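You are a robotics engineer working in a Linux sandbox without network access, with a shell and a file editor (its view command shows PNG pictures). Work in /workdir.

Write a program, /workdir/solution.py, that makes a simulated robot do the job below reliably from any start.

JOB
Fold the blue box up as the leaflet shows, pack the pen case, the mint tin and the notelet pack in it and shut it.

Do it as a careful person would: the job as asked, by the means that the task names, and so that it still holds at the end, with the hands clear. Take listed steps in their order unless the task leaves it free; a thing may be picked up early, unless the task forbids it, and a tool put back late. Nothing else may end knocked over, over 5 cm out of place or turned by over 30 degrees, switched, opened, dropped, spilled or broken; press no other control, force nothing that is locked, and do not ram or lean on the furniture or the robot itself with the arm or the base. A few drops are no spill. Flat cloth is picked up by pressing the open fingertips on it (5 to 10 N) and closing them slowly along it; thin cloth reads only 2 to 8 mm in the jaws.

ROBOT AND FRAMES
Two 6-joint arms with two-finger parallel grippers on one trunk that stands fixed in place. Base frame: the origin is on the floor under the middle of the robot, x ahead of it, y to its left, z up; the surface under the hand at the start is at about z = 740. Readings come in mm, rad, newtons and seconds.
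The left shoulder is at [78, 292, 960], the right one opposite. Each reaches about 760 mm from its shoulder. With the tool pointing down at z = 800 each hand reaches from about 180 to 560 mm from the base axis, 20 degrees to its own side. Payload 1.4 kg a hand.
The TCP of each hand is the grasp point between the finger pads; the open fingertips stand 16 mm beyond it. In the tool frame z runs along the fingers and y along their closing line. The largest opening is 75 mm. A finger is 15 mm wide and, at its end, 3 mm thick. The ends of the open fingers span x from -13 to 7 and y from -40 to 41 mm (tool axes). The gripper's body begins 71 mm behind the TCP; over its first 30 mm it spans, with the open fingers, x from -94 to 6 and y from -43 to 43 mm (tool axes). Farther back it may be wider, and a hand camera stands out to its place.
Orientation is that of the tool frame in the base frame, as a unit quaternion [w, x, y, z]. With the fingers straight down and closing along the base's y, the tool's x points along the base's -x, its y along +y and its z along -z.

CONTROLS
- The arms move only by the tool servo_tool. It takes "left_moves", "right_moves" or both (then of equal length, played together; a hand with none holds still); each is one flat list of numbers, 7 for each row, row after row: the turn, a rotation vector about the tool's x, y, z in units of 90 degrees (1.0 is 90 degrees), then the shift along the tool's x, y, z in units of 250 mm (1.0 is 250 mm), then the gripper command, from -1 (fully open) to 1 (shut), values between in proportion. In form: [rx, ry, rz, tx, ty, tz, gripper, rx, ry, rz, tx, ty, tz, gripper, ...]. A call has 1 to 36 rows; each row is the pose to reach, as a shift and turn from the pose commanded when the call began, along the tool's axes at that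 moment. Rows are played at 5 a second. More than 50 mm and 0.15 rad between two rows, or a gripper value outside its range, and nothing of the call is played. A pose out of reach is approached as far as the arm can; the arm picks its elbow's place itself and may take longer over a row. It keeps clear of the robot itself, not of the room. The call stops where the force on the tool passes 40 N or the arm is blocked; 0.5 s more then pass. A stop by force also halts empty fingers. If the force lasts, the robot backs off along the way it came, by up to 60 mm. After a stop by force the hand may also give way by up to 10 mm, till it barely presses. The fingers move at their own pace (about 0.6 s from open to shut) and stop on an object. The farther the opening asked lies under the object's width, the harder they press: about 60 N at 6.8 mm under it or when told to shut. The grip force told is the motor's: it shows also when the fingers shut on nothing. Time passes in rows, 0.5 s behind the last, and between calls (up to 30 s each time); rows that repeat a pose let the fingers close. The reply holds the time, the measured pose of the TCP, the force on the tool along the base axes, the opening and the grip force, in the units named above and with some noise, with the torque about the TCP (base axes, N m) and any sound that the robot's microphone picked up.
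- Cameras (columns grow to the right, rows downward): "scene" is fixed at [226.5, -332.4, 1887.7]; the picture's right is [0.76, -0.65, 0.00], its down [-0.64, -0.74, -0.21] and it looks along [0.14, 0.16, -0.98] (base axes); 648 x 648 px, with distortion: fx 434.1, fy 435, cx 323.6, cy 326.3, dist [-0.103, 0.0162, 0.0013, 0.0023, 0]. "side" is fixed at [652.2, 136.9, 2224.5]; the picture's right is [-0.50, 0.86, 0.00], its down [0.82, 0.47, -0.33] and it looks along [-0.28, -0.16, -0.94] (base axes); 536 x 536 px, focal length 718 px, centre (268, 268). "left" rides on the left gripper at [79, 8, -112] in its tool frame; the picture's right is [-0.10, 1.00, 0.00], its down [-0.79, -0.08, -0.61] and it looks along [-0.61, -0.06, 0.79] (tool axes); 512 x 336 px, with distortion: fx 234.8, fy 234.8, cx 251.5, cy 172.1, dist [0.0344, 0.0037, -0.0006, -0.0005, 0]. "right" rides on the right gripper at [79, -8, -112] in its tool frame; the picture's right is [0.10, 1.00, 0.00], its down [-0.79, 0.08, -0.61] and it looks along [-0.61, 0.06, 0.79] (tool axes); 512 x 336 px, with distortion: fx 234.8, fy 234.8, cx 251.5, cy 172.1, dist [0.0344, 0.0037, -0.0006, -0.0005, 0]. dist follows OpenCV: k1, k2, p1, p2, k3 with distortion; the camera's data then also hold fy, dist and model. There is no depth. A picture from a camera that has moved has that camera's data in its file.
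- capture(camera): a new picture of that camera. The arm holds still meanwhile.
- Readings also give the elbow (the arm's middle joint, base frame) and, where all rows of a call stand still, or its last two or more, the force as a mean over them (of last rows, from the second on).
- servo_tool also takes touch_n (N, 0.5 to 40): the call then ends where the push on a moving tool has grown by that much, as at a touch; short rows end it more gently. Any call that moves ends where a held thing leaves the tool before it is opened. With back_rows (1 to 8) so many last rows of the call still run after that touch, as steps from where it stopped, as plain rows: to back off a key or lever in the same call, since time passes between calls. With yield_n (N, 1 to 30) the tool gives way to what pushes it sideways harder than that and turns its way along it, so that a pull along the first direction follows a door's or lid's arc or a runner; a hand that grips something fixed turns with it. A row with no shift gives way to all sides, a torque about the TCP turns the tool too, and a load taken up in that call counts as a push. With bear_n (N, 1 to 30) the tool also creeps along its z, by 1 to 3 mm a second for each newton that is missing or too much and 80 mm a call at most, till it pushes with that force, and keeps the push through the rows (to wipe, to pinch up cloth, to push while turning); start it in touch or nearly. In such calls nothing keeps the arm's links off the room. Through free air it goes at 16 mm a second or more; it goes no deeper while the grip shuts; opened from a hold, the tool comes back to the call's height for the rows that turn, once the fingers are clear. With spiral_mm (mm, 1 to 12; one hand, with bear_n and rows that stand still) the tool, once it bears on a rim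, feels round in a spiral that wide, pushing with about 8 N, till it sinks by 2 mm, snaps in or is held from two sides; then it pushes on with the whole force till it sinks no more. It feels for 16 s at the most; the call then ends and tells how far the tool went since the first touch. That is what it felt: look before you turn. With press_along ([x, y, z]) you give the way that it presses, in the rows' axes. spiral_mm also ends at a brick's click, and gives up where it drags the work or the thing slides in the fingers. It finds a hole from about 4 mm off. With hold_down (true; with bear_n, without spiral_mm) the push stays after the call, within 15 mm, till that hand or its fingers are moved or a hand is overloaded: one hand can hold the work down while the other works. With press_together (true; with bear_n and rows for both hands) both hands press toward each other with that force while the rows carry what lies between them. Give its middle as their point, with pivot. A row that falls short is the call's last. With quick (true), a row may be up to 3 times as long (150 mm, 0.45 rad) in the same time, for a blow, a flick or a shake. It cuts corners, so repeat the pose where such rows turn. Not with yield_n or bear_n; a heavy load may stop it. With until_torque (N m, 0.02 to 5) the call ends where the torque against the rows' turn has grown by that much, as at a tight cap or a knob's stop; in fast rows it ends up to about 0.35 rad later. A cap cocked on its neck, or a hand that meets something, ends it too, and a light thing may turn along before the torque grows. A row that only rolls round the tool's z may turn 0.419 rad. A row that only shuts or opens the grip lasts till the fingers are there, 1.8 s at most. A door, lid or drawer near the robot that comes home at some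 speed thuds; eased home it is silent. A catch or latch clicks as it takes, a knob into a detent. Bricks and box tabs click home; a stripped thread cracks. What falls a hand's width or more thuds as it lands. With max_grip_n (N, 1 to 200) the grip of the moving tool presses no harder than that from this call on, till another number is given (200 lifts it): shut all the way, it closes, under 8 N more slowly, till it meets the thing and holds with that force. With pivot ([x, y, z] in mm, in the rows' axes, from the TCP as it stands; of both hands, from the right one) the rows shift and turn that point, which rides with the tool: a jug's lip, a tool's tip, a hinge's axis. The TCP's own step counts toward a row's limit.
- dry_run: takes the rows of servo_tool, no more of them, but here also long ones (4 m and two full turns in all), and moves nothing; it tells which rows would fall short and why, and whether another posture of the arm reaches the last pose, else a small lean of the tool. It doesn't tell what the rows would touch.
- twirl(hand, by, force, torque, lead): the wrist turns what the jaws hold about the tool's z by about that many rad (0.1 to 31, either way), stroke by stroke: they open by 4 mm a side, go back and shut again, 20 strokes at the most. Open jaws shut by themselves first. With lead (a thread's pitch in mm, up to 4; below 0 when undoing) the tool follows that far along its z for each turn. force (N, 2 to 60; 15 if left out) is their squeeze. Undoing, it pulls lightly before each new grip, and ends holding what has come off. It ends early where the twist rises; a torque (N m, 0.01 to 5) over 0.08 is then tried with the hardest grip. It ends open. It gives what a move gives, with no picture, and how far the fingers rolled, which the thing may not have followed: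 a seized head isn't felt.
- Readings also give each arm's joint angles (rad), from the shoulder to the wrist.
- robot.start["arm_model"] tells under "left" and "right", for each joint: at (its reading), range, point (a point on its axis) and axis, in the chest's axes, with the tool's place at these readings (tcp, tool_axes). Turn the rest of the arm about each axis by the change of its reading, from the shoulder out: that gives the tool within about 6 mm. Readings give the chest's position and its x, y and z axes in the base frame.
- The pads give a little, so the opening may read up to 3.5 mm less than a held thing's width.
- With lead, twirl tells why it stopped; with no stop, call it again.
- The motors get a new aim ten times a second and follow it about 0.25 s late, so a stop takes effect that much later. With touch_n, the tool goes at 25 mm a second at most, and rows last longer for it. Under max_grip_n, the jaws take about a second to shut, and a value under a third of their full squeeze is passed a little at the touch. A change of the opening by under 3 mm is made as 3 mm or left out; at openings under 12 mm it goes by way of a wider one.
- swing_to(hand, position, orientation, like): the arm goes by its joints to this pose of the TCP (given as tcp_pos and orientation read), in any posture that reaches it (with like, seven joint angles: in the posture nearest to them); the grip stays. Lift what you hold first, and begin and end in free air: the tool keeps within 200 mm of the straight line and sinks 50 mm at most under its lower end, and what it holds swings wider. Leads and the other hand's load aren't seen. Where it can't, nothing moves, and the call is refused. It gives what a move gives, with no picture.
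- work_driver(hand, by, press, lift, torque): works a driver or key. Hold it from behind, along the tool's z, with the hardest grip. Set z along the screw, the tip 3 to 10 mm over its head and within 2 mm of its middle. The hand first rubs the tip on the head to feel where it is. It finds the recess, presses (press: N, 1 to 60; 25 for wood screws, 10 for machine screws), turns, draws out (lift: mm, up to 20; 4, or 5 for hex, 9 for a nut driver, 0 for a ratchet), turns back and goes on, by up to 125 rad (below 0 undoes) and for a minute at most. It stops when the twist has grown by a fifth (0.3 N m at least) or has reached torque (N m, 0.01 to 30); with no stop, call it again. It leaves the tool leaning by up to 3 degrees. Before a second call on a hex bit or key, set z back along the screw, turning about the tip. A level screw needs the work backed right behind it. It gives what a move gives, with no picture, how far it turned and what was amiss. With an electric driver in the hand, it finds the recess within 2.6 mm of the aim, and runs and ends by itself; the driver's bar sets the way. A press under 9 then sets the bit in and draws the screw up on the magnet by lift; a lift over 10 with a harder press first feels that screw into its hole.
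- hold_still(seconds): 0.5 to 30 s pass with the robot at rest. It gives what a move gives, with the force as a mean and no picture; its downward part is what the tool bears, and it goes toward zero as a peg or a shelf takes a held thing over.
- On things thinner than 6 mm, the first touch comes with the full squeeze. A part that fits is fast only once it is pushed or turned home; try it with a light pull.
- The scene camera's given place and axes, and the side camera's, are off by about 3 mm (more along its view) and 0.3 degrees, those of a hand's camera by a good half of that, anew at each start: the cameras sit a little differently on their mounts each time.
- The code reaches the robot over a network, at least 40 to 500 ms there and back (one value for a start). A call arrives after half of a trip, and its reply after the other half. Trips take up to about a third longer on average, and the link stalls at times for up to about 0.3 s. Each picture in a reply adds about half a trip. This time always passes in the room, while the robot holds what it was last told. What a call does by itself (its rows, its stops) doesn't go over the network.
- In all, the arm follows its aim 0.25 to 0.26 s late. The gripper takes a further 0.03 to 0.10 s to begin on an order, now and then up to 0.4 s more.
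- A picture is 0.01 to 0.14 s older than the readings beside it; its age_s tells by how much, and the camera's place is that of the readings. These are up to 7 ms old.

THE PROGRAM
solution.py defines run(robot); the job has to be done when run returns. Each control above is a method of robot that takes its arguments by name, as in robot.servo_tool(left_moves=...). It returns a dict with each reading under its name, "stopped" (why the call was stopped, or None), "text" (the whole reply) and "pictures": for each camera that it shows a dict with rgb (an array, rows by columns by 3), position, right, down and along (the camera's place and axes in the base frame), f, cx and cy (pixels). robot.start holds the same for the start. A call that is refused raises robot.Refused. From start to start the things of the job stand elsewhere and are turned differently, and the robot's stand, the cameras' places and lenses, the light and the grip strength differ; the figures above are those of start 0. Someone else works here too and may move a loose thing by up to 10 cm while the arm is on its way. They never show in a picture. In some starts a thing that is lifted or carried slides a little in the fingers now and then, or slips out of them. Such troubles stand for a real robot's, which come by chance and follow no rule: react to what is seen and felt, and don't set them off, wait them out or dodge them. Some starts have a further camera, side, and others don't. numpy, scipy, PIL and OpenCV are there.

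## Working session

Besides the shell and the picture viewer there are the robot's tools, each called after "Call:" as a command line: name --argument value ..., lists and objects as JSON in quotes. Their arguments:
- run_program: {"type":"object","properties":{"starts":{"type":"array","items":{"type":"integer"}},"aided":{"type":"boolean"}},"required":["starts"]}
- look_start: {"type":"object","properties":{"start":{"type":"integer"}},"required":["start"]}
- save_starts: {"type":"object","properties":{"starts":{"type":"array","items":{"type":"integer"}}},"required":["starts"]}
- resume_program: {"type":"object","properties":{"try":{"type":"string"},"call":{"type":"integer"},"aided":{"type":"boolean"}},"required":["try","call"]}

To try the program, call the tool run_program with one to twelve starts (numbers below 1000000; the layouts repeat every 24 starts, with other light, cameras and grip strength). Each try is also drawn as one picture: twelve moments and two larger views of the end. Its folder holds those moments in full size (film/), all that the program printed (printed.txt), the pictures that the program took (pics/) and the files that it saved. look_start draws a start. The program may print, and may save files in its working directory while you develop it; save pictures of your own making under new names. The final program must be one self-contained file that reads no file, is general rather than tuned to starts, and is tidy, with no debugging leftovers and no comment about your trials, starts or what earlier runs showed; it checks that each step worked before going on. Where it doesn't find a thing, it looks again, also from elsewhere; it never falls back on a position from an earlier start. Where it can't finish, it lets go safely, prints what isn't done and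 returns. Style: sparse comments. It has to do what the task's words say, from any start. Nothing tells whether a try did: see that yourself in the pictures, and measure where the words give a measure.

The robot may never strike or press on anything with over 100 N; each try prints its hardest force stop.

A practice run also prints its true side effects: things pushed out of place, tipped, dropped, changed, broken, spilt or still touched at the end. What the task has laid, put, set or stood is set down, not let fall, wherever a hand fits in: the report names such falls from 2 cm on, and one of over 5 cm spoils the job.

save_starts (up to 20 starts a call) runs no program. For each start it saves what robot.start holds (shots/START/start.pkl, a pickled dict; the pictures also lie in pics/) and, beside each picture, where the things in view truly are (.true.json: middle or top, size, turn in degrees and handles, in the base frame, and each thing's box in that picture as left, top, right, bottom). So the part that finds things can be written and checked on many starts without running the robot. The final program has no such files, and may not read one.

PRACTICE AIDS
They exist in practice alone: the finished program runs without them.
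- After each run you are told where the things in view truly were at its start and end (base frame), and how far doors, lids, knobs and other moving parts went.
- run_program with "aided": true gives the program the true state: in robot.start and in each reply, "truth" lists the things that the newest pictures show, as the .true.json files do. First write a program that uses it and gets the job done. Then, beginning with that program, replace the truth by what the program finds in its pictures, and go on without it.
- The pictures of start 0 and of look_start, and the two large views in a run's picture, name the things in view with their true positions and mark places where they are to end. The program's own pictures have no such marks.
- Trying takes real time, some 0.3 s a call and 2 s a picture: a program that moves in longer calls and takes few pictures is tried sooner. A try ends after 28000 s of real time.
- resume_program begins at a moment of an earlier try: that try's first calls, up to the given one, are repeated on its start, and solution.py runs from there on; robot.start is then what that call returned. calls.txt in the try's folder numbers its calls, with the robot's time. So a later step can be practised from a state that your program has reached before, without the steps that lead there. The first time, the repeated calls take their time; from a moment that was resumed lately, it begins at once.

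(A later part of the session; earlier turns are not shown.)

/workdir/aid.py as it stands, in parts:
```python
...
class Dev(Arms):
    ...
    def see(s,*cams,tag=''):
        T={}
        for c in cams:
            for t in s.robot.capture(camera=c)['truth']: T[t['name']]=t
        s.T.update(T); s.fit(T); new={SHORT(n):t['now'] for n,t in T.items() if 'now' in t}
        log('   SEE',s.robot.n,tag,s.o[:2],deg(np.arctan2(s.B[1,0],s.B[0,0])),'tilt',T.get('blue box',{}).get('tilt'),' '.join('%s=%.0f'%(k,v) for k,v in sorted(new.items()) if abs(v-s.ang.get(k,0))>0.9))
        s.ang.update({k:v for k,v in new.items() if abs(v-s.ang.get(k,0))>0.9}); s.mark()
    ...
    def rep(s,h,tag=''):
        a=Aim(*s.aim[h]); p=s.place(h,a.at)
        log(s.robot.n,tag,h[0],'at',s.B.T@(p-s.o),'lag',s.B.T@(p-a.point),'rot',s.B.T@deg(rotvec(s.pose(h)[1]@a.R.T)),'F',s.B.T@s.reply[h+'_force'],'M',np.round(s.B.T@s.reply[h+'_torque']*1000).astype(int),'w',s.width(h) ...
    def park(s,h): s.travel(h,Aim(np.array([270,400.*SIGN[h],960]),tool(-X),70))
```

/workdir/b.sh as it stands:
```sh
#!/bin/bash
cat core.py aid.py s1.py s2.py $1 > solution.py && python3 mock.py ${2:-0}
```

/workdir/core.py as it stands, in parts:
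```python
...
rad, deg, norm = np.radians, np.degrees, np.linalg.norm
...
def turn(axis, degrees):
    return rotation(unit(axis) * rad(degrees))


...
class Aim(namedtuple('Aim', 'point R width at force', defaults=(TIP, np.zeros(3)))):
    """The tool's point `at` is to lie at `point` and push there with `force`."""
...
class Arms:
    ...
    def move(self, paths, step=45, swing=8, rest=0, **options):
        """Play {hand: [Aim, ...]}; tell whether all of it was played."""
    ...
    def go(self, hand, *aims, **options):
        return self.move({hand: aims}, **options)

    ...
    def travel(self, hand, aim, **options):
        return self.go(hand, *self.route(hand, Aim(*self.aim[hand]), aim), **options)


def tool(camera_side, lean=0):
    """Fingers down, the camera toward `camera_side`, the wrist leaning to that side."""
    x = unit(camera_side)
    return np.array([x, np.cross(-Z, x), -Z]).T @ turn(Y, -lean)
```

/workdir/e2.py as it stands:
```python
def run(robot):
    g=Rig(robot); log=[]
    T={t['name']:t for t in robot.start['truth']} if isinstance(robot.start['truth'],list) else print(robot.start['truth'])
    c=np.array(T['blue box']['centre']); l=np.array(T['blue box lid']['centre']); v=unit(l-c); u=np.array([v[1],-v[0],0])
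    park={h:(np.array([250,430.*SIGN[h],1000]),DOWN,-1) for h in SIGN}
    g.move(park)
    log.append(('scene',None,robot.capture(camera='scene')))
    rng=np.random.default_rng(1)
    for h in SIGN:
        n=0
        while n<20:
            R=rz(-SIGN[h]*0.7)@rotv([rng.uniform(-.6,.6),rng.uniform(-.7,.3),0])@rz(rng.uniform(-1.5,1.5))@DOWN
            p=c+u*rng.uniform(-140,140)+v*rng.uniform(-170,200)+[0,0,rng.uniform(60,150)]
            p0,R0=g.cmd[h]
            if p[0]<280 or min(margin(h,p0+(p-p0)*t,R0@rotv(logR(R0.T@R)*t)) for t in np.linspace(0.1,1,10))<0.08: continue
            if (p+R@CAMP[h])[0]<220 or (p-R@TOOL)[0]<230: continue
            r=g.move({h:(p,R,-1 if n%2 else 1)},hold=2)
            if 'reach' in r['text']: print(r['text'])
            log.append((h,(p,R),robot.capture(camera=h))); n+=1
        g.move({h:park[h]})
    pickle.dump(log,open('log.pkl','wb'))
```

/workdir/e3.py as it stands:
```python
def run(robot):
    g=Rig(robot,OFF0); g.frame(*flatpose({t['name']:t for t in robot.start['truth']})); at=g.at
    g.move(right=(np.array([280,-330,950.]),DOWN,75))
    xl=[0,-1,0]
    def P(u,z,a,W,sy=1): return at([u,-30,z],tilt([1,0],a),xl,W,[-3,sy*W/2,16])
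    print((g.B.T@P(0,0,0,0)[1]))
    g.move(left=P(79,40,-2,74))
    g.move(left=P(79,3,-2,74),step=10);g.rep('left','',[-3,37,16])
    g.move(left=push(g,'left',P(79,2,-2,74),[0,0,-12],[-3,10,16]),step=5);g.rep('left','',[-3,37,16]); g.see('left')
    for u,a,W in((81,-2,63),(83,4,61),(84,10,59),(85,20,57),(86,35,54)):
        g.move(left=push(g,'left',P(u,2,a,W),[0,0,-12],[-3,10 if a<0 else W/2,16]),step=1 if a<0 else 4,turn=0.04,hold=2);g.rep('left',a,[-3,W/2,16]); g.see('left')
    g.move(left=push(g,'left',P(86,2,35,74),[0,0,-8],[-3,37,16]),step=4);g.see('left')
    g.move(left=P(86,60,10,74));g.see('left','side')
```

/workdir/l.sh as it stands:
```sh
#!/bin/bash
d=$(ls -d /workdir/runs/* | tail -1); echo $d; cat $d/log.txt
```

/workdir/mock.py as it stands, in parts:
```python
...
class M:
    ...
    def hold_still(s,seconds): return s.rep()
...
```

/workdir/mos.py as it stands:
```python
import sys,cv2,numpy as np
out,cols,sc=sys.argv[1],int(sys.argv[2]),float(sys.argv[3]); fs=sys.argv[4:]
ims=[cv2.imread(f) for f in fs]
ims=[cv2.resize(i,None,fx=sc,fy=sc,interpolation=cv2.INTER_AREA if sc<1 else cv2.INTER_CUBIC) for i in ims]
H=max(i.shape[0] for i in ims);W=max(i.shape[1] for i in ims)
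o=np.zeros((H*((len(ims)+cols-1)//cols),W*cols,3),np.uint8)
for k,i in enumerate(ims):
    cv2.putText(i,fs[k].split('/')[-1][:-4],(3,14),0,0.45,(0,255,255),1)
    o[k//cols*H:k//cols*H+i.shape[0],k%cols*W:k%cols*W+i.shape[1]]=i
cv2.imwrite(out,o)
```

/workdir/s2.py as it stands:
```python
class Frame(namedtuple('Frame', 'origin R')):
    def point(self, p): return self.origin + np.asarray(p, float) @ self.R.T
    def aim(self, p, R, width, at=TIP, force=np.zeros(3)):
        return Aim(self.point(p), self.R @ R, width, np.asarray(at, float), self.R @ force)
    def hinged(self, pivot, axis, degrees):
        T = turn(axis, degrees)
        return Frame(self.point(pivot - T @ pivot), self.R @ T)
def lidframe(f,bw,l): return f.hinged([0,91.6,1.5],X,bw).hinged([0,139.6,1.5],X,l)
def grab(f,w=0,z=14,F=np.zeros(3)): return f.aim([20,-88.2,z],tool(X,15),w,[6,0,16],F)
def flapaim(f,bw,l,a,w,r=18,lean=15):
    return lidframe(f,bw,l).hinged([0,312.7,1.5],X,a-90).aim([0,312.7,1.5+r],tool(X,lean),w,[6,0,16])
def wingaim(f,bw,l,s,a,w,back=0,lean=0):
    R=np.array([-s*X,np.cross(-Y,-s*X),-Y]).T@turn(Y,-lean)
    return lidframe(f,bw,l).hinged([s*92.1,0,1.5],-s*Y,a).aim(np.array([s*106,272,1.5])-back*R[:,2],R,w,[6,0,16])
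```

```bash
cd /workdir && ./l.sh
```

```text
/workdir/runs/034_start0
   SEE 388  [411.1  43.4] 175.1 tilt 14 
   SEE 390  [411.   41.4] 175.0 tilt 1 L=9
391  r at [  2.  265.5 130.9] lag [ 1.3  5.4 -3.3] rot [0.4 0.4 0. ] F [ 2.7 -0.4 -2.7] M [-18  89   0] w 73.0 0.7
   SEE 392  [411.   41.4] 175.0 tilt 2 L=14 LF=1
393  r at [  3.  180.4 195.5] lag [ 2.3  5.3 -2.5] rot [ 0.7  0.1 -0.2] F [ 0.1  1.3 -2.3] M [-26  68  60] w 73.0 0.6
   SEE 394  [411.   41.4] 175.0 tilt 2 
395  r at [  2.7 108.1 215.5] lag [1.9 5.2 1.3] rot [ 0.2  0.3 -0.2] F [ 5.5  4.2 -1.5] M [ 12 -19  70] w 73.0 0.4
   SEE 396  [411.   41.4] 175.0 tilt 1 L=12 RBE=88
397  r at [  3.3  70.8 215.9] lag [2.5 5.  3.2] rot [-0.1  0.7  0. ] F [ 3.6  2.  -2. ] M [-37  77  60] w 73.0 0.9
   SEE 398  [411.   41.4] 175.0 tilt 1 BW=85
   SEE 402  [411.   41.6] 175.0 tilt 0 BW=37 L=-0 RBE=87
   SEE 408  [419. 127.] 145.0 tilt 0 
410  r at [107.7 210.2 140.8] lag [1.7 2.1 1.6] rot [-0.2  0.4  0.1] F [-0.1  0.  -1. ] M [ 38  15 -10] w 0.0 12.1
   SEE 411  [419.1 127. ] 145.0 tilt 0 
413  r at [ 85.7 201.5 147.8] lag [1.2 2.1 1.2] rot [-0.   0.8  0.3] F [ 0.9  0.5 -0.5] M [-20  47  20] w 0.0 12.2
   SEE 414  [419.  127.2] 144.8 tilt 0 
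   SEE 417  [419.1 127.3] 144.9 tilt 0 
419  r at [-106.7  209.   143.5] lag [-0.3  0.9  4.3] rot [-0.6  0.6 -0.1] F [-0.4 -0.3 -0.1] M [ 17 -25   0] w 0.0 11.5
   SEE 420  [419.1 127.3] 144.9 tilt 0 
422  r at [-84.1 201.  148.8] lag [0.5 1.5 2.2] rot [-0.1 -0.3 -0.5] F [ 0.8  1.3 -0.3] M [ 71 -84  10] w 0.0 11.6
   SEE 423  [419.1 127.3] 144.9 tilt 0 
   SEE 426  [419.1 127.3] 144.9 tilt 0 
```

```bash
cd /workdir && cat > e25.py <<'EOF'
def F(x,y,yaw,z=740,pitch=0): return Frame(np.array([x,y,z]),turn(Z,yaw)).hinged([0,-93,0],X,pitch)
def run(robot):
    g=Dev(robot,resume=('034_start0',408)); h='left'
    bw,l=36.6,0; f=F(440,150,145); g.go(h,grab(f),step=20); g.go(h,grab(f,F=-6*Z)); g.see(h)
    if 'p' not in vars(robot): f=Frame(g.o,g.B)
    for s in(1,-1):
        W=lambda a,w,b=0:wingaim(f,bw,l,s,a,w,b)
        g.travel('right',W(0,36,95),max_grip_n=30); g.go('right',W(0,36),W(0,0),rest=2,step=25); g.rep('right'); g.see('right')
        g.go('right',*[W(a,0) for a in np.linspace(0,125,7)]); g.robot.hold_still(seconds=6); g.rep('right'); g.see('right')
        g.go('right',W(100,0),W(72,0),W(72,24),rest=2); g.go('right',W(72,24,95),step=25); g.see('right')
    f=F(400,10,178); g.go(h,grab(f),step=20,swing=4); g.go(h,grab(f,F=-6*Z)); g.see(h)
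    if 'p' not in vars(robot): f=Frame(g.o,g.B)
    g.travel('right',flapaim(f,bw,0,15,44,70)); g.go('right',flapaim(f,bw,0,15,44,12),flapaim(f,bw,0,15,0,12),rest=2,step=25); g.rep('right'); g.see('right')
    g.go('right',*[flapaim(f,b,l,a,0,12) for b,l,a in((35,0,50),(30,-5,90),(22,-10,130))],step=20); g.robot.hold_still(seconds=6); g.rep('right'); g.see('right','side')
    g.go('right',flapaim(f,30,-5,95,0,12),flapaim(f,bw,0,75,0,12),flapaim(f,bw,0,75,30,12),rest=2,step=20); g.go('right',flapaim(f,bw,0,75,30,60)); g.see('right','side')
    g.park('right'); g.see('right','side','scene')
EOF
./b.sh e25.py
```

```text
mock ok 23
```

Call:
resume_program --try "034_start0" --call 408 --aided true

```text
start 0: the program ran to its end; ended at 910 s after 39 calls; force stops 0; side effects: welcome front is still touched; welcome inner is still touched; picture: runs/035_start0/film.png
truly, at the start (base frame, mm): blue box middle [401.0, -12.0, 741.0], turned 161.0 degrees; pen case middle [265.0, -463.0, 750.0], turned 86.0 degrees; blue box inside top [400.0, -13.0, 743.0], turned 161.0 degrees; mint tin middle [258.0, 321.0, 750.0], turned -10.0 degrees; notelet pack middle [460.0, 296.0, 749.0], turned -165.0 degrees; blue box right front ear middle [324.0, 138.0, 741.0], turned to -0.0 degrees (shut 90.0, open 0.0); blue box wall top middle [447.0, 124.0, 741.0], turned to -0.0 degrees (shut 90.0, open 0.0); blue box inner wall middle [455.0, 149.0, 741.0], turned to 0.0 degrees (shut 90.0, open 0.0); blue box front wall middle [438.0, 98.0, 741.0], turned to -0.0 degrees (shut 90.0, open 0.0); blue box right side middle [287.0, 27.0, 741.0], turned to 0.0 degrees (shut 90.0, open 0.0); blue box right back ear middle [250.0, -83.0, 741.0], turned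 to 0.0 degrees (shut 90.0, open 0.0); blue box back wall middle [364.0, -122.0, 741.0], turned to -0.0 degrees (shut 90.0, open 0.0); blue box right lid wing middle [223.0, -194.0, 741.0], turned to 0.0 degrees (shut 90.0, open 0.0); blue box left front ear middle [553.0, 61.0, 741.0], turned to -0.0 degrees (shut 90.0, open 0.0); blue box lid middle [329.0, -226.0, 741.0], turned to 0.0 degrees (shut 90.0, open 0.0); blue box left side middle [515.0, -50.0, 741.0], turned to 0.0 degrees (shut 90.0, open 0.0)
truly, at the end (base frame, mm): blue box middle [406.0, 22.0, 741.0], turned 179.0 degrees; pen case middle [265.0, -463.0, 750.0], turned 86.0 degrees; blue box inside top [406.0, 21.0, 743.0], turned 179.0 degrees; mint tin middle [258.0, 321.0, 750.0], turned -10.0 degrees; notelet pack middle [470.0, 309.0, 749.0], turned -168.0 degrees; blue box inner wall middle [407.0, 107.0, 766.0], turned to 90.9 degrees (shut 90.0, open 0.0); blue box front wall middle [407.0, 114.0, 766.0], turned to 90.5 degrees (shut 90.0, open 0.0); blue box wall top middle [407.0, 110.0, 789.0], turned to 89.7 degrees (shut 90.0, open 0.0); blue box right front ear middle [340.0, 112.0, 766.0], turned to 90.0 degrees (shut 90.0, open 0.0); blue box right side middle [309.0, 24.0, 766.0], turned to 89.2 degrees (shut 90.0, open 0.0); blue box left side middle [503.0, 21.0, 766.0], turned to 89.2 degrees (shut 90.0, open 0.0); blue box right back ear middle [334.0, -66.0, 766.0], turned to 87.2 degrees (shut 90.0, open 0.0); blue box left back ear middle [474.0, -69.0, 766.0], turned to 85.7 degrees (shut 90.0, open 0.0); blue box back wall middle [404.0, -92.0, 749.0], turned to 18.6 degrees (shut 90.0, open 0.0); blue box lid flap middle [400.0, -300.0, 808.0], turned to 0.2 degrees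 (shut 90.0, open 0.0); blue box right lid wing middle [291.0, -199.0, 781.0], turned to 0.3 degrees (shut 90.0, open 0.0)
truly, parts that move: blue box right front ear turns from 90 (shut) to 0 (open) degrees: -0 at the start, -0 to 90 on the way, 90 at the end; blue box wall top turns from 90 (shut) to 0 (open) degrees: -0 at the start, -0 to 89.8 on the way, 89.7 at the end; blue box inner wall turns from 90 (shut) to 0 (open) degrees: 0 at the start, 0 to 92.1 on the way, 90.9 at the end; blue box front wall turns from 90 (shut) to 0 (open) degrees: -0 at the start, -0 to 90.5 on the way, 90.5 at the end; blue box right side turns from 90 (shut) to 0 (open) degrees: 0 at the start, 0 to 89.2 on the way, 89.2 at the end; blue box right back ear turns from 90 (shut) to 0 (open) degrees: 0 at the start, 0 to 87.4 on the way, 87.2 at the end; blue box back wall turns from 90 (shut) to 0 (open) degrees: -0 at the start, -2 to 36.8 on the way, 18.6 at the end; blue box right lid wing turns from 90 (shut) to 0 (open) degrees: 0 at the start, 0 to 0.4 on the way, 0.3 at the end
```

```bash
cd /workdir && ./l.sh
```

```text
/workdir/runs/035_start0
   SEE 411  [438.2 145.2] 145.0 tilt 0 
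  !! 413 ["right hand out of reach, approached as far as the arm can: row 3 (row 3: the arm would meet the robot's body; short by 4.0 mm and 0.0 rad)"]
413  r at [113.  263.5 127.7] lag [0. 0. 0.] rot [0. 0. 0.] F [-0.4  2.8  2.6] M [ 57  40 -30] w 35.8 0.0
   SEE 414  [438.1 145.3] 144.9 tilt 0 
  !! 415 ["right hand out of reach, approached as far as the arm can: row 1 (row 1: the arm would meet the robot's body; short by 33.0 mm and 0.017 rad)"]
416  r at [113.6 262.3 127.1] lag [0. 0. 0.] rot [0. 0. 0.] F [-0.7  1.7 -1.9] M [-35 -37 -50] w 16.0 0.2
   SEE 417  [438.1 145.3] 144.9 tilt 0 
   SEE 420  [445.3 157.4] 146.4 tilt 0 L=-1
422  r at [-103.1  251.5  111. ] lag [-2.2 -1.6  1.9] rot [-0.6  0.1  0.1] F [-0.3  1.2 -0.1] M [-103   28  -30] w 2.2 29.9
   SEE 423  [445.  157.2] 146.2 tilt 0 L=-0 LLW=-1
425  r at [-85.5 240.8 124.4] lag [-5.1 -4.3  6.2] rot [-1.5 -0.8 -0.8] F [-2.3  1.3  4. ] M [  18 -385   80] w 2.2 30.3
   SEE 426  [445.  157.2] 146.2 tilt 0 L=2 LF=-8 LLW=122
   SEE 429  [445. 157.] 146.0 tilt 0 L=-1 LF=-1 LLW=71
   SEE 432  [403.3  15.1] 177.7 tilt 0 
434  r at [-13.1 296.5 143.2] lag [-13.1  20.    0.5] rot [ 3.7  2.6 -1.6] F [-0.5  6.4  3.3] M [ 82 -47   0] w 0.0 13.0
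   SEE 435  [405.8  23.1] 178.8 tilt 0 L=-2 LF=0 WT=90
437  r at [  6.1 304.8  63.8] lag [-1.8  0.9  1. ] rot [-0.4 -0.  -0.2] F [3.  3.7 1.1] M [-110  -22  -10] w 0.0 12.8
   SEE 439  [405.8  22.6] 179.0 tilt 0 L=-3
   SEE 443  [405.8  22.6] 179.0 tilt 0 
   SEE 447  [405.6  22.4] 179.1 tilt 0 BW=19
```

```bash
cd /workdir && grep -l dry_run *.py; grep -h -B3 -A6 dry_run e2.py e3.py 2>/dev/null | head -60; cat fitcol.py | head -40; head -c 1500 runs/002_start0/printed.txt
```

```text
e6.py
from rig1 import *; from builtins import print
from scipy.optimize import least_squares
O=pickle.load(open('runs/013_start12/dry.pkl','rb'))
# frame: 0 tool, 1 wrist link (origin W, z toward W), 2 forearm (origin wrist pitch joint), 3/4 fingers
S=[(0,79,8,-112,20),(0,55,6,-112,10),(0,30,4,-112,10),(0,5,2,-112,10),
(0,-44,0,-105,33),(0,-44,0,-130,33),(0,-44,0,-155,36),(0,-44,0,-178,36)]
S+=[(0,x,y,-78,13) for x in(-82,-6) for y in(-36,-12,12,36)]
S+=[(1,0,0,-74,38),(1,30,0,-74,34),(1,55,0,-45,32),(1,60,0,0,38),(1,0,18,-74,33),(1,0,-18,-74,33)]
S+=[(2,0,0,-z,34) for z in(35,70,110,150,200)]
F=[(1,1.5,11,5),(-4,2,-3,7),(-2,4,-20,9),(-22,4,-20,9),(-4,10,-42,13),(-35,6,-40,10),(-4,20,-58,13),(-45,15,-58,12),(-82,12,-60,12)]
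S+=[(3,)+f for f in F]
S=np.array(S,float);L=S[:,0].astype(int);fi=np.where(L==3)[0];IDX=np.r_[np.arange(len(S)),fi];LL=np.r_[L,[4]*len(fi)]
def frames(h,p,R,w):
    q=ik(h,p,R);_,_,P,A=fk(h,q);R0=rz(-SIGN[h]*q[0]);M=np.diag([1,SIGN[h],1.])
    return np.array([p,P[4],P[3],p+R[:,1]*w/2,p-R[:,1]*w/2])[LL],np.array([R@M,R0@ry(q[1]+q[2]+q[3])@M,R0@ry(q[1]+q[2]-BEND)@M,R,R@np.diag([1,-1,1])])[LL]
import re
body=[];pair=[]
for P,w,w0,raw,txt in O:
    m=re.findall(r'row (\d+): ([^;]*); short by ([\d.]+)',txt)
    def poses(t):
        out={}
        for h in P:
            i=int(np.clip(np.floor(t),0,34));f=t-i;(p,R),(p1,R1)=P[h][i:i+2];out[h]=frames(h,p+(p1-p)*f,R@rotv(logR(R.T@R1)*f),w0[h])
        return out
    if m:
        k,why,sh=min(m,key=lambda x:int(x[0]));t=int(k)-1.5;kind=1
    else: t=35;kind=0;why=''
    X=poses(t)
    if len(P)==1:
        if 'other' not in why: body.append((kind,)+list(X.values())[0])
    elif 'body' not in why: pair.append((kind,)+X['left']+X['right'])
B=[np.array(x) for x in zip(*body)];Q=[np.array(x) for x in zip(*pair)]
def dist(y):
    s=(S[:,1:]+y[4:].reshape(-1,4))[IDX]
    c=B[1]+np.einsum('nsij,sj->nsi',B[2],s[:,:3])
    d=np.stack([c[...,0]-160-y[0],abs(c[...,1])-435-y[1],np.maximum(c[...,2]-862-y[2],820+y[3]-c[...,2])],-1)
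    db=np.linalg.norm(np.maximum(d,0),axis=-1)+np.minimum(d.max(-1),0)-s[:,3]
    a=Q[1]+np.einsum('nsij,sj->nsi',Q[2],s[:,:3]);b=Q[3]+np.einsum('nsij,sj->nsi',Q[4],s[:,:3])
    dp=np.sqrt((a*a).sum(-1)[:,:,None]+(b*b).sum(-1)[:,None]-2*a@b.transpose(0,2,1))-s[:,3][:,None]-s[:,3]
    return db,dp.reshape(len(dp),-1)head: cannot open 'runs/002_start0/printed.txt' for reading: No such file or directory
```

View /workdir/runs/035_start0/film.png

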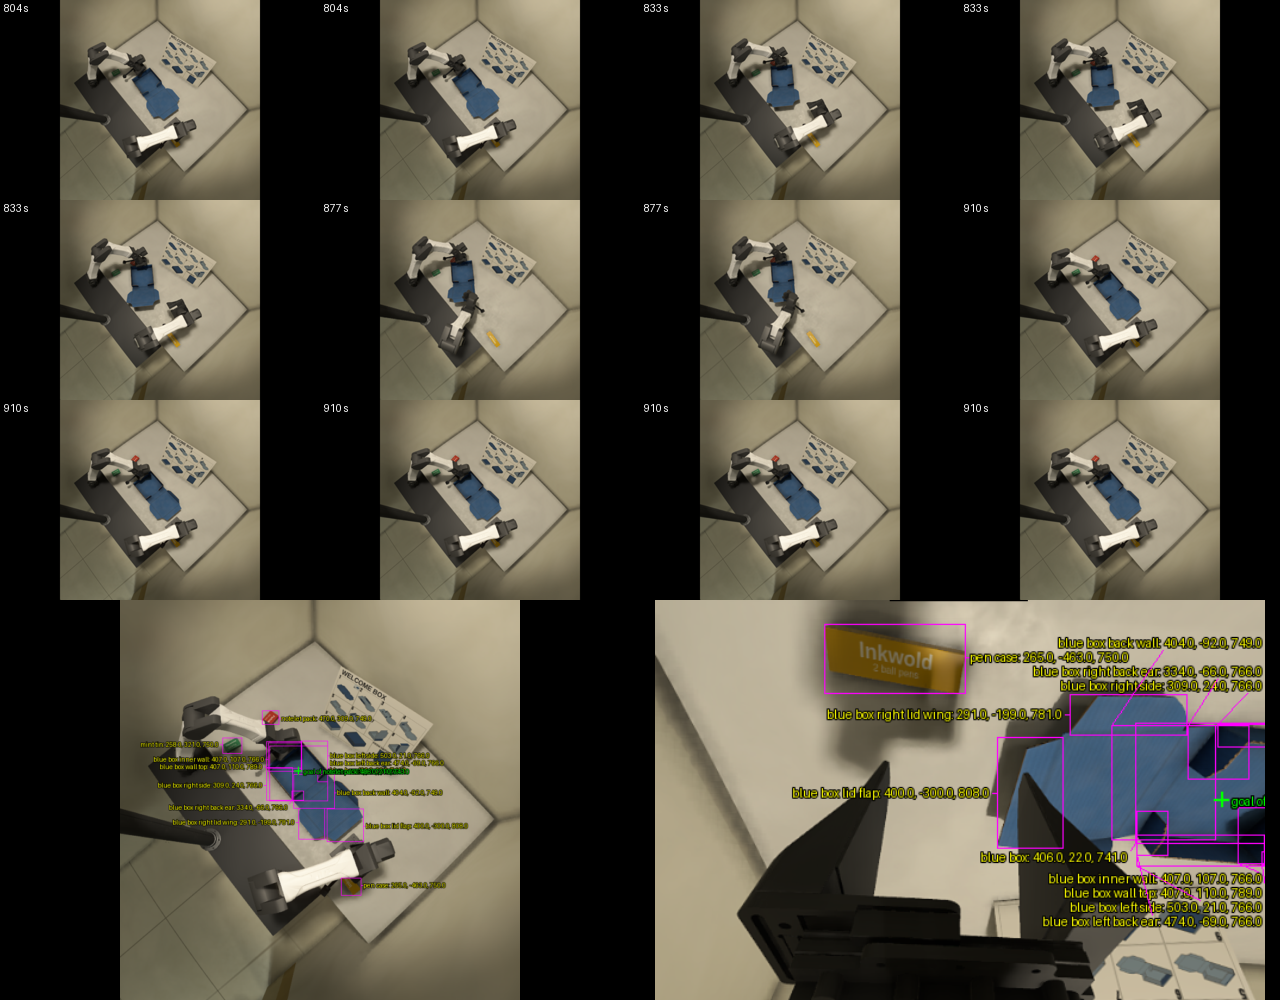

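```bash
cd /workdir && cat > e26.py <<'EOF'
def F(x,y,yaw,z=740,pitch=0): return Frame(np.array([x,y,z]),turn(Z,yaw)).hinged([0,-93,0],X,pitch)
def run(robot):
    g=Dev(robot,resume=('034_start0',398)); h='left'; mock='p' in vars(robot)
    c=(410,40,175); f=F(*c)
    def S(f,bw,l,t,v=305): 
        R=F(*c).R@turn(-X,t)@tool(X,10); return Aim(lidframe(f,bw,l).point([0,v,0]),R,75,np.array([6,np.sign(R[2,1])*-37.5,16]))
    g.go('right',S(f,90,28,25),step=15); g.rep('right'); g.robot.hold_still(seconds=8); g.see('right','side','scene')
    g.go('right',*[S(f,bw,l,40) for bw,l in((90,5),(70,0),(48,0))],S(f,48,0,40,385),step=25); g.see('right','side','scene')
    f=F(440,120,148); g.go(h,grab(f),step=20,swing=4); g.go(h,grab(f,F=-6*Z)); g.see(h,'right','side','scene')
    bw,l=g.ang.get('BW',50),g.ang.get('L',0)
    if not 40<bw<60: bw=50
    if not mock: f=Frame(g.o,g.B)
    for s in(1,-1):
        W=lambda a,w,b=0:wingaim(f,bw,l,s,a,w,b,-8)
        g.travel('right',W(0,40,92),max_grip_n=30); g.go('right',W(0,40),W(0,0),rest=2,step=25); g.rep('right'); g.see('right')
        g.go('right',*[W(a,0) for a in np.linspace(0,125,7)]); g.robot.hold_still(seconds=6); g.rep('right'); g.see('right')
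        g.go('right',W(100,0),W(72,0),W(72,24),rest=2); g.go('right',W(72,24,92),step=25); g.see('right')
    f=F(400,10,178); g.move({h:[grab(f)],'right':[wingaim(f,bw,l,-1,40,44,110)]},step=20,swing=4); g.go(h,grab(f,F=-6*Z)); g.see(h)
    if not mock: f=Frame(g.o,g.B)
    g.travel('right',flapaim(f,bw,l,0,50,65)); g.go('right',flapaim(f,bw,l,0,50,12),flapaim(f,bw,l,0,0,12),rest=2,step=25); g.rep('right'); g.see('right')
    g.go('right',*[flapaim(f,b,l,a,0,12) for b,l,a in((50,l,50),(45,0,90),(36,-4,120))],step=20); g.robot.hold_still(seconds=6); g.rep('right'); g.see('right','side')
    g.go('right',flapaim(f,45,0,90,0,12),flapaim(f,bw,l,70,0,12),flapaim(f,bw,l,70,24,12),rest=2,step=20); g.go('right',flapaim(f,bw,l,70,24,52)); g.see('right','side')
    g.go('right',flapaim(f,bw,l,30,24,70),flapaim(f,bw,l,-10,24,80)); g.see('right','side','scene')
EOF
./b.sh e26.py
```

```text
Traceback (most recent call last):
  File "/workdir/mock.py", line 23, in <module>
    runpy.run_path(src)['run'](m); print('mock ok',m.n)
    ~~~~~~~~~~~~~~~~~~~~~~~~~~^^^
  File "/workdir/solution.py", line 329, in run
    f=F(400,10,178); g.move({h:[grab(f)],'right':[wingaim(f,bw,l,-1,40,44,110)]},step=20,swing=4); g.go(h,grab(f,F=-6*Z)); g.see(h)
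                     ~~~~~~^^^^^^^^^^^^^^^^^^^^^^^^^^^^^^^^^^^^^^^^^^^^^^^^^^^^^^^^^^^^^^^^^^^^^^
  File "/workdir/solution.py", line 228, in move
    s.aim={h:Aim(*v) for h,v in s.aim.items()}; return Arms.move(s,*a,**k)
                                                       ~~~~~~~~~^^^^^^^^^^
  File "/workdir/solution.py", line 150, in move
    raise Failed('a pose is out of reach')
<run_path>.Failed: a pose is out of reach
```

```bash
cd /workdir && sed -i "s/'right':\[wingaim(f,bw,l,-1,40,44,110)\]/'right':[wingaim(f,bw,l,-1,40,44,100,8)]/; s/g.go('right',flapaim(f,bw,l,30,24,70),flapaim(f,bw,l,-10,24,80))/g.go('right',flapaim(f,bw,l,30,24,60),flapaim(f,bw,l,-10,24,70))/" e26.py && ./b.sh e26.py
```

```text
mock ok 26
```

Call:
resume_program --try "034_start0" --call 398 --aided true

```text
start 0: the program ran to its end; ended at 918 s after 51 calls; force stops 0; side effects: welcome front is still touched; welcome inner is still touched; picture: runs/036_start0/film.png
truly, at the start (base frame, mm): blue box middle [401.0, -12.0, 741.0], turned 161.0 degrees; pen case middle [265.0, -463.0, 750.0], turned 86.0 degrees; blue box inside top [400.0, -13.0, 743.0], turned 161.0 degrees; mint tin middle [258.0, 321.0, 750.0], turned -10.0 degrees; notelet pack middle [460.0, 296.0, 749.0], turned -165.0 degrees; blue box right front ear middle [324.0, 138.0, 741.0], turned to -0.0 degrees (shut 90.0, open 0.0); blue box wall top middle [447.0, 124.0, 741.0], turned to -0.0 degrees (shut 90.0, open 0.0); blue box inner wall middle [455.0, 149.0, 741.0], turned to 0.0 degrees (shut 90.0, open 0.0); blue box front wall middle [438.0, 98.0, 741.0], turned to -0.0 degrees (shut 90.0, open 0.0); blue box right side middle [287.0, 27.0, 741.0], turned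 to 0.0 degrees (shut 90.0, open 0.0); blue box right back ear middle [250.0, -83.0, 741.0], turned to 0.0 degrees (shut 90.0, open 0.0); blue box back wall middle [364.0, -122.0, 741.0], turned to -0.0 degrees (shut 90.0, open 0.0); blue box right lid wing middle [223.0, -194.0, 741.0], turned to 0.0 degrees (shut 90.0, open 0.0); blue box left front ear middle [553.0, 61.0, 741.0], turned to -0.0 degrees (shut 90.0, open 0.0); blue box lid middle [329.0, -226.0, 741.0], turned to 0.0 degrees (shut 90.0, open 0.0); blue box left side middle [515.0, -50.0, 741.0], turned to 0.0 degrees (shut 90.0, open 0.0)
truly, at the end (base frame, mm): blue box middle [402.0, 14.0, 741.0], turned 178.0 degrees; pen case middle [265.0, -463.0, 750.0], turned 86.0 degrees; blue box inside top [402.0, 12.0, 743.0], turned 178.0 degrees; mint tin middle [258.0, 321.0, 750.0], turned -10.0 degrees; notelet pack middle [460.0, 296.0, 749.0], turned -165.0 degrees; blue box inner wall middle [406.0, 99.0, 766.0], turned to 91.9 degrees (shut 90.0, open 0.0); blue box front wall middle [406.0, 105.0, 766.0], turned to 89.9 degrees (shut 90.0, open 0.0); blue box wall top middle [406.0, 102.0, 790.0], turned to 88.8 degrees (shut 90.0, open 0.0); blue box right front ear middle [338.0, 105.0, 766.0], turned to 89.6 degrees (shut 90.0, open 0.0); blue box lid flap middle [393.0, -223.0, 918.0], turned to 67.4 degrees (shut 90.0, open 0.0); blue box right side middle [306.0, 18.0, 766.0], turned to 89.2 degrees (shut 90.0, open 0.0); blue box left side middle [499.0, 10.0, 766.0], turned to 89.2 degrees (shut 90.0, open 0.0); blue box lid middle [395.0, -173.0, 836.0], turned to 6.7 degrees (shut 90.0, open 0.0); blue box right back ear middle [329.0, -73.0, 766.0], turned to 87.3 degrees (shut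 90.0, open 0.0); blue box left lid wing middle [493.0, -166.0, 851.0], turned to 71.9 degrees (shut 90.0, open 0.0); blue box right lid wing middle [297.0, -158.0, 851.0], turned to 71.3 degrees (shut 90.0, open 0.0)
truly, parts that move: blue box right front ear turns from 90 (shut) to 0 (open) degrees: -0 at the start, -0 to 90 on the way, 89.6 at the end; blue box wall top turns from 90 (shut) to 0 (open) degrees: -0 at the start, -0 to 88.9 on the way, 88.8 at the end; blue box inner wall turns from 90 (shut) to 0 (open) degrees: 0 at the start, 0 to 92.1 on the way, 91.9 at the end; blue box front wall turns from 90 (shut) to 0 (open) degrees: -0 at the start, -0 to 90.5 on the way, 89.9 at the end; blue box right side turns from 90 (shut) to 0 (open) degrees: 0 at the start, 0 to 89.2 on the way, 89.2 at the end; blue box right back ear turns from 90 (shut) to 0 (open) degrees: 0 at the start, 0 to 87.4 on the way, 87.3 at the end; blue box back wall turns from 90 (shut) to 0 (open) degrees: -0 at the start, -2 to 90.5 on the way, 41.3 at the end; blue box right lid wing turns from 90 (shut) to 0 (open) degrees: 0 at the start, -0.3 to 122.4 on the way, 71.3 at the end
```

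```bash
cd /workdir && ./l.sh
```

```text
/workdir/runs/036_start0
  !! 399 ['right hand out of reach, approached as far as the arm can: row 4 (row 4: the arm would meet the other arm; short by 10.0 mm and 0.035 rad)']
399  r at [ -2.8  -1.7 221.3] lag [0. 0. 0.] rot [0. 0. 0.] F [ 5.8  4.7 -2.1] M [ 56  45 -80] w 73.0 0.1
   SEE 403  [411.   41.6] 175.0 tilt 1 BW=90 L=19
   SEE 407  [411.   41.8] 175.0 tilt 0 BW=42 L=7 RBE=87
   SEE 413  [440. 118.] 148.0 tilt 0 
415  r at [109.  211.3 128.9] lag [ 3.  -4.1 -3.5] rot [-0.5 -0.4  0.3] F [-0.   0.8  1. ] M [ 48  18 -40] w 2.2 31.8
   SEE 416  [440.1 118.1] 148.0 tilt 0 
418  r at [ 83.2 200.5 137.8] lag [-1.2 -6.4 -2.2] rot [-0.8  1.1  1.2] F [-0.8 -2.1  0.5] M [ 34 116 140] w 2.2 31.4
   SEE 419  [439.8 118.4] 147.7 tilt 0 RLW=122
   SEE 422  [439.8 118.4] 147.7 tilt 0 RLW=71
424  r at [-105.6  209.7  128.5] lag [ 1.9 -5.4 -3.9] rot [-0.4 -0.2  0.1] F [-0.7  0.2  0.9] M [ 55 -12  40] w 2.2 31.5
   SEE 425  [439.8 118.4] 147.7 tilt 0 L=5 LLW=0
427  r at [-84.6 201.4 135.6] lag [ 1.  -5.3 -4.4] rot [-0.4 -1.2 -0.9] F [-2.4 -1.6 -0.1] M [ -28 -124 -140] w 2.2 31.1
   SEE 428  [440.1 118.4] 147.9 tilt 0 L=6 LLW=123
   SEE 431  [439.7 118.2] 147.6 tilt 0 LLW=72
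   SEE 434  [402.6  13.9] 177.7 tilt 0 
436  r at [ -1.9 244.6 166.1] lag [-1.9 -5.8 -5.7] rot [-0.7 -0.1  0.2] F [-0.7  1.8  0.8] M [ 21 -29  10] w 2.2 31.6
   SEE 437  [402.6  13.9] 177.7 tilt 0 LF=-1
439  r at [ -1.3 265.  130.4] lag [-1.3 -1.6  3.3] rot [ 0.8 -0.6  1. ] F [5.3 6.6 1.6] M [-106  146  250] w 2.2 31.2
   SEE 441  [402.3  13.9] 177.7 tilt 0 L=8 LF=115
   SEE 445  [402.3  13.9] 177.7 tilt 0 L=7 LF=67
   SEE 449  [402.3  13.9] 177.7 tilt 0 
```

```bash
cd /workdir && cat >> s2.py <<'EOF'
def F(x,y,yaw,z=740,pitch=0): return Frame(np.array([x,y,z]),turn(Z,yaw)).hinged([0,-93,0],X,pitch)
def fork(f,bw,l,fl,a,b,u=10,force=np.zeros(3),lean=15,more=0,back=0):
    L=lidframe(Frame(np.zeros(3),np.eye(3)),bw,l); P=L.point([u,312.7-a,0]); Q=L.hinged([0,312.7,1.5],X,fl).point([u,312.7+b,0])
    d=P-Q; w=norm(d)+more; R=turn(X,deg(np.arctan2(d[2],d[1])))@tool(X,lean)
    return f.aim(P-back*R[:,2],R,w,[6,-w/2,16],force)
EOF
cat > e27.py <<'EOF'
def run(robot):
    g=Dev(robot,resume=('036_start0',449)); h='left'; r='right'; mock='p' in vars(robot)
    f=Frame(g.o,g.B)
    def S(f,bw,l,t,v=297,w=75): return Aim(lidframe(f,bw,l).point([10,v,0]),f.R@turn(-X,t)@tool(X,15),w,np.array([6,-w/2,16]))
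    g.go(r,S(f,36,7,45,345),S(f,38,7,50),step=25)
    f=F(385,-20,178)
    g.move({h:[grab(f,F=-4*Z)],r:[S(f,60,10,45)]},step=20)
    g.go(r,S(f,80,12,35),S(f,90,15,22),fork(f,90,15,75,18,26),step=20); g.rep(r); g.see(r,'side')
    g.go(r,fork(f,90,20,82,18,26,force=-4*Z),step=20); g.rep(r); g.see(r,'side')
    f=Frame(g.o,g.B) if not mock else f
    g.go(h,grab(f),grab(f,22),rest=2); g.go(h,grab(f,22,60),f.aim([20,-200,90],turn(X,25)@tool(X,15),22)); g.rep(r); g.see(r,h,'side')
    for l,fl,a,b,p in((30,80,21,26,4),(45,75,26,25,3),(60,70,32,25,3),(70,68,38,25,3)):
        g.go(r,fork(f,90,l,fl,a,b,force=-p*Z-Y),step=12); g.rep(r,l); g.see(r,h,'side')
    g.robot.hold_still(seconds=5)
    g.go(r,fork(f,90,55,70,38,25),step=10); g.see(r,h,'side')
    g.go(r,fork(f,90,40,70,30,25),step=10); g.see(r,h,'side')
EOF
./b.sh e27.py
```

```text
mock ok 13
```

Call:
resume_program --try "036_start0" --call 449 --aided true

```text
start 0: the program ran to its end; ended at 951 s after 38 calls; force stops 0; side effects: welcome flap is still touched; picture: runs/037_start0/film.png
truly, at the start (base frame, mm): blue box middle [401.0, -12.0, 741.0], turned 161.0 degrees; pen case middle [265.0, -463.0, 750.0], turned 86.0 degrees; blue box inside top [400.0, -13.0, 743.0], turned 161.0 degrees; mint tin middle [258.0, 321.0, 750.0], turned -10.0 degrees; notelet pack middle [460.0, 296.0, 749.0], turned -165.0 degrees; blue box right front ear middle [324.0, 138.0, 741.0], turned to -0.0 degrees (shut 90.0, open 0.0); blue box wall top middle [447.0, 124.0, 741.0], turned to -0.0 degrees (shut 90.0, open 0.0); blue box inner wall middle [455.0, 149.0, 741.0], turned to 0.0 degrees (shut 90.0, open 0.0); blue box front wall middle [438.0, 98.0, 741.0], turned to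 -0.0 degrees (shut 90.0, open 0.0); blue box right side middle [287.0, 27.0, 741.0], turned to 0.0 degrees (shut 90.0, open 0.0); blue box right back ear middle [250.0, -83.0, 741.0], turned to 0.0 degrees (shut 90.0, open 0.0); blue box back wall middle [364.0, -122.0, 741.0], turned to -0.0 degrees (shut 90.0, open 0.0); blue box right lid wing middle [223.0, -194.0, 741.0], turned to 0.0 degrees (shut 90.0, open 0.0); blue box left front ear middle [553.0, 61.0, 741.0], turned to -0.0 degrees (shut 90.0, open 0.0); blue box lid middle [329.0, -226.0, 741.0], turned to 0.0 degrees (shut 90.0, open 0.0); blue box left side middle [515.0, -50.0, 741.0], turned to 0.0 degrees (shut 90.0, open 0.0)
truly, at the end (base frame, mm): blue box middle [386.0, 159.0, 741.0], turned -178.0 degrees; pen case middle [265.0, -463.0, 750.0], turned 86.0 degrees; blue box inside top [387.0, 157.0, 743.0], turned -178.0 degrees; mint tin middle [258.0, 321.0, 750.0], turned -10.0 degrees; notelet pack middle [460.0, 296.0, 749.0], turned -165.0 degrees; blue box lid flap middle [393.0, 4.0, 945.0], turned to 66.9 degrees (shut 90.0, open 0.0); blue box lid middle [393.0, 7.0, 850.0], turned to 48.3 degrees (shut 90.0, open 0.0); blue box wall top middle [383.0, 247.0, 790.0], turned to 87.5 degrees (shut 90.0, open 0.0); blue box inner wall middle [383.0, 244.0, 766.0], turned to 91.7 degrees (shut 90.0, open 0.0); blue box front wall middle [383.0, 251.0, 766.0], turned to 89.4 degrees (shut 90.0, open 0.0); blue box right lid wing middle [294.0, 19.0, 857.0], turned to 71.3 degrees (shut 90.0, open 0.0); blue box right side middle [290.0, 155.0, 766.0], turned to 89.1 degrees (shut 90.0, open 0.0); blue box left lid wing middle [490.0, 28.0, 857.0], turned to 71.9 degrees (shut 90.0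, open 0.0); blue box left side middle [483.0, 163.0, 766.0], turned to 89.1 degrees (shut 90.0, open 0.0); blue box right back ear middle [320.0, 66.0, 766.0], turned to 87.0 degrees (shut 90.0, open 0.0); blue box left back ear middle [460.0, 72.0, 766.0], turned to 85.5 degrees (shut 90.0, open 0.0)
truly, parts that move: blue box right front ear turns from 90 (shut) to 0 (open) degrees: -0 at the start, -0 to 89.8 on the way, 89.6 at the end; blue box wall top turns from 90 (shut) to 0 (open) degrees: -0 at the start, -0 to 88.9 on the way, 87.5 at the end; blue box inner wall turns from 90 (shut) to 0 (open) degrees: 0 at the start, 0 to 91.9 on the way, 91.7 at the end; blue box front wall turns from 90 (shut) to 0 (open) degrees: -0 at the start, -0 to 90.3 on the way, 89.4 at the end; blue box right side turns from 90 (shut) to 0 (open) degrees: 0 at the start, 0 to 89.2 on the way, 89.1 at the end; blue box right back ear turns from 90 (shut) to 0 (open) degrees: 0 at the start, 0 to 90 on the way, 87 at the end; blue box back wall turns from 90 (shut) to 0 (open) degrees: -0 at the start, -0 to 90.5 on the way, 26.6 at the end; blue box right lid wing turns from 90 (shut) to 0 (open) degrees: 0 at the start, -0.3 to 122.4 on the way, 71.3 at the end
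```

```bash
cd /workdir && ./l.sh; d=$(ls -d runs/* | tail -1); python3 mos.py v/a.png 3 0.9 $(ls $d/pics/*_left.png | tail -6)
```

```text
/workdir/runs/037_start0
452  r at [ 24.   86.2 195.8] lag [-1.6 -1.3 -3.9] rot [ 0.5 -0.1  0.1] F [-3.9 -0.1  2.8] M [513 -69 110] w 54.7 20.1
   SEE 454  [389.2 -13.2] 178.2 tilt 0 BW=90 LF=77
455  r at [ 14.1  65.9 192.8] lag [ 0.1 19.1 -3. ] rot [ 4.6  0.6 -0.1] F [4.9 5.7 6.4] M [820  16 -40] w 46.4 26.5
   SEE 457  [389.2 -13. ] 178.2 tilt 0 LF=95
459  r at [ 13.9  66.4 193.2] lag [-0.2 19.3 -2.5] rot [ 4.7  0.7 -0.1] F [2.  3.6 8.4] M [ 864 -122   20] w 46.1 24.8
   SEE 462  [389.4 -12.4] 177.9 tilt 0 L=6 LBE=90 RBE=90 WT=88
463 30 r at [ 13.9  14.6 167.7] lag [  3.8  -2.9 -14.3] rot [ 0.6 -1.7  0.6] F [ 1.3  2.  -0.1] M [-51  28  40] w 38.1 0.4
   SEE 466  [393.6 126.8] 178.3 tilt 0 BW=63 L=10 LF=68 RBE=88
467 45 r at [ 12.5 122.1 148.8] lag [ 2.2 -6.4 -5.7] rot [-0.9 -0.4  0.3] F [1.4 2.5 0.6] M [-28 -51  40] w 41.0 0.5
   SEE 470  [393.4 139.8] 178.9 tilt 0 BW=66 L=12 LF=76
471 60 r at [ 11.5 118.9 139.9] lag [ 0.5 -4.  18.6] rot [-2.2  0.5  0.6] F [5.5 8.3 8.6] M [ 152 -117  -20] w 47.4 1.2
   SEE 474  [393.6 140.2] 178.9 tilt 0 BW=67 L=18 LF=93
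475 70 r at [ 12.6 120.6  99.1] lag [1.5 2.3 1.9] rot [ 0.7 -0.3  0.3] F [5.6 9.4 2.3] M [190  -6 -10] w 54.7 0.7
   SEE 478  [393.6 143.6] 179.1 tilt 17 BW=20 L=93 LBE=86 LF=91
   SEE 483  [386.4 158.8] -177.7 tilt 0 BW=27 L=57 LF=76
   SEE 487  [386.4 158.9] -177.7 tilt 0 L=48 LF=67
```

View /workdir/v/a.png

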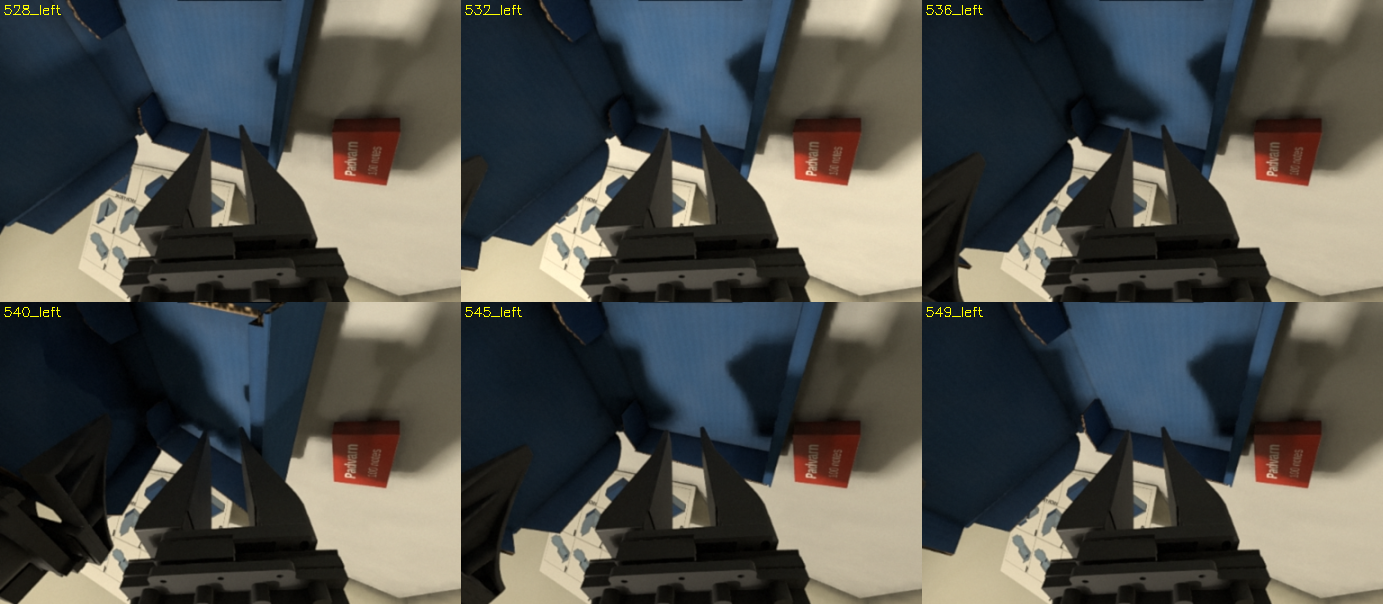

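```bash
cd /workdir
cat > e28.py <<'EOF'
def run(robot):
    g=Dev(robot,resume=('036_start0',449)); h='left'; r='right'; mock='p' in vars(robot)
    f=Frame(g.o,g.B)
    def S(f,bw,l,t,v=297,w=75,p=0,u=10):
        L=lidframe(f,bw,l); return Aim(L.point([u,v,0]),f.R@turn(-X,t)@tool(X,15),w,np.array([6,-w/2,16]),L.R@Z*p)
    g.go(r,S(f,36,7,45,345),S(f,25,7,45,355),S(f,30,7,55,330,0),S(f,38,7,58,297,0),step=25)
    f=F(385,0,178)
    g.move({h:[grab(f,F=-4*Z)],r:[S(f,60,10,55,290,0)]},step=20)
    g.go(r,S(f,80,12,50,280,0,1),S(f,90,15,45,270,0,3),S(f,90,30,45,260,0,3),step=20); g.rep(r); g.see(r,'side')
    f=Frame(g.o,g.B) if not mock else f
    def B(v,z,t,w,F=np.zeros(3)): return f.aim([20,v,z],turn(X,t)@tool(X,15),w,[6,w/2,16],F)
    g.go(h,B(-93,14,0,10),B(-93,14,0,18,Y),B(-93,14,0,18,Y),B(-93,40,10,20,Y),B(-93,42,50,20,Y),step=10); g.rep(h); g.see(r,h,'side')
    for l in(45,60):
        g.go(r,S(f,90,l,40,260-(l-30)/4,0,3),step=12); g.rep(r,l); g.see(r,h,'side')
    f=Frame(g.o,g.B) if not mock else f
    g.go(h,B(-125,50,50,30),B(-135,110,40,70),fork(f,90,55,50,25,36,u=-20),fork(f,90,66,60,25,32,u=-20,force=-2*Z),step=15); g.rep(h); g.see(r,h,'side')
    g.go(r,S(f,90,45,40,250,0)); g.see(r,h,'side')
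    f=Frame(g.o,g.B) if not mock else f
    K=lambda v,z,F=0:f.aim([0,v,z],turn(-X,45)@tool(X,15),0,[6,0,16],-F*Y)
    g.go(r,K(125,110),K(115,30),K(96,30,2),step=20); g.rep(r)
    g.move({h:[fork(f,90,68,108,25,27,u=-20,force=8*Y)],r:[K(95,30,7)]},step=5,swing=4,rest=2); g.rep(h); g.rep(r); g.see(r,h,'side')
    g.go(h,fork(f,90,82,105,25,27,u=-20,force=8*Y-3*Z),step=5); g.rep(h); g.see(r,h,'side')
    g.move({h:[fork(f,90,83,60,25,10,u=-20,force=-4*Z)],r:[K(95,30,1)]},step=5,swing=4); g.rep(h); g.see(r,h,'side')
    g.go(h,fork(f,90,90,0,15,-10,u=-20,force=-12*Z),step=5); g.rep(h); g.robot.hold_still(seconds=8); g.see(r,h,'side')
    g.go(h,fork(f,90,90,0,15,-10,u=-20),fork(f,90,90,0,15,-10,u=-20,back=80),step=15); g.go(r,K(130,60)); g.see(r,h,'side'); g.robot.hold_still(seconds=20); g.see(r,h,'side')
EOF
./b.sh e28.py
```

```text
mock ok 17
```

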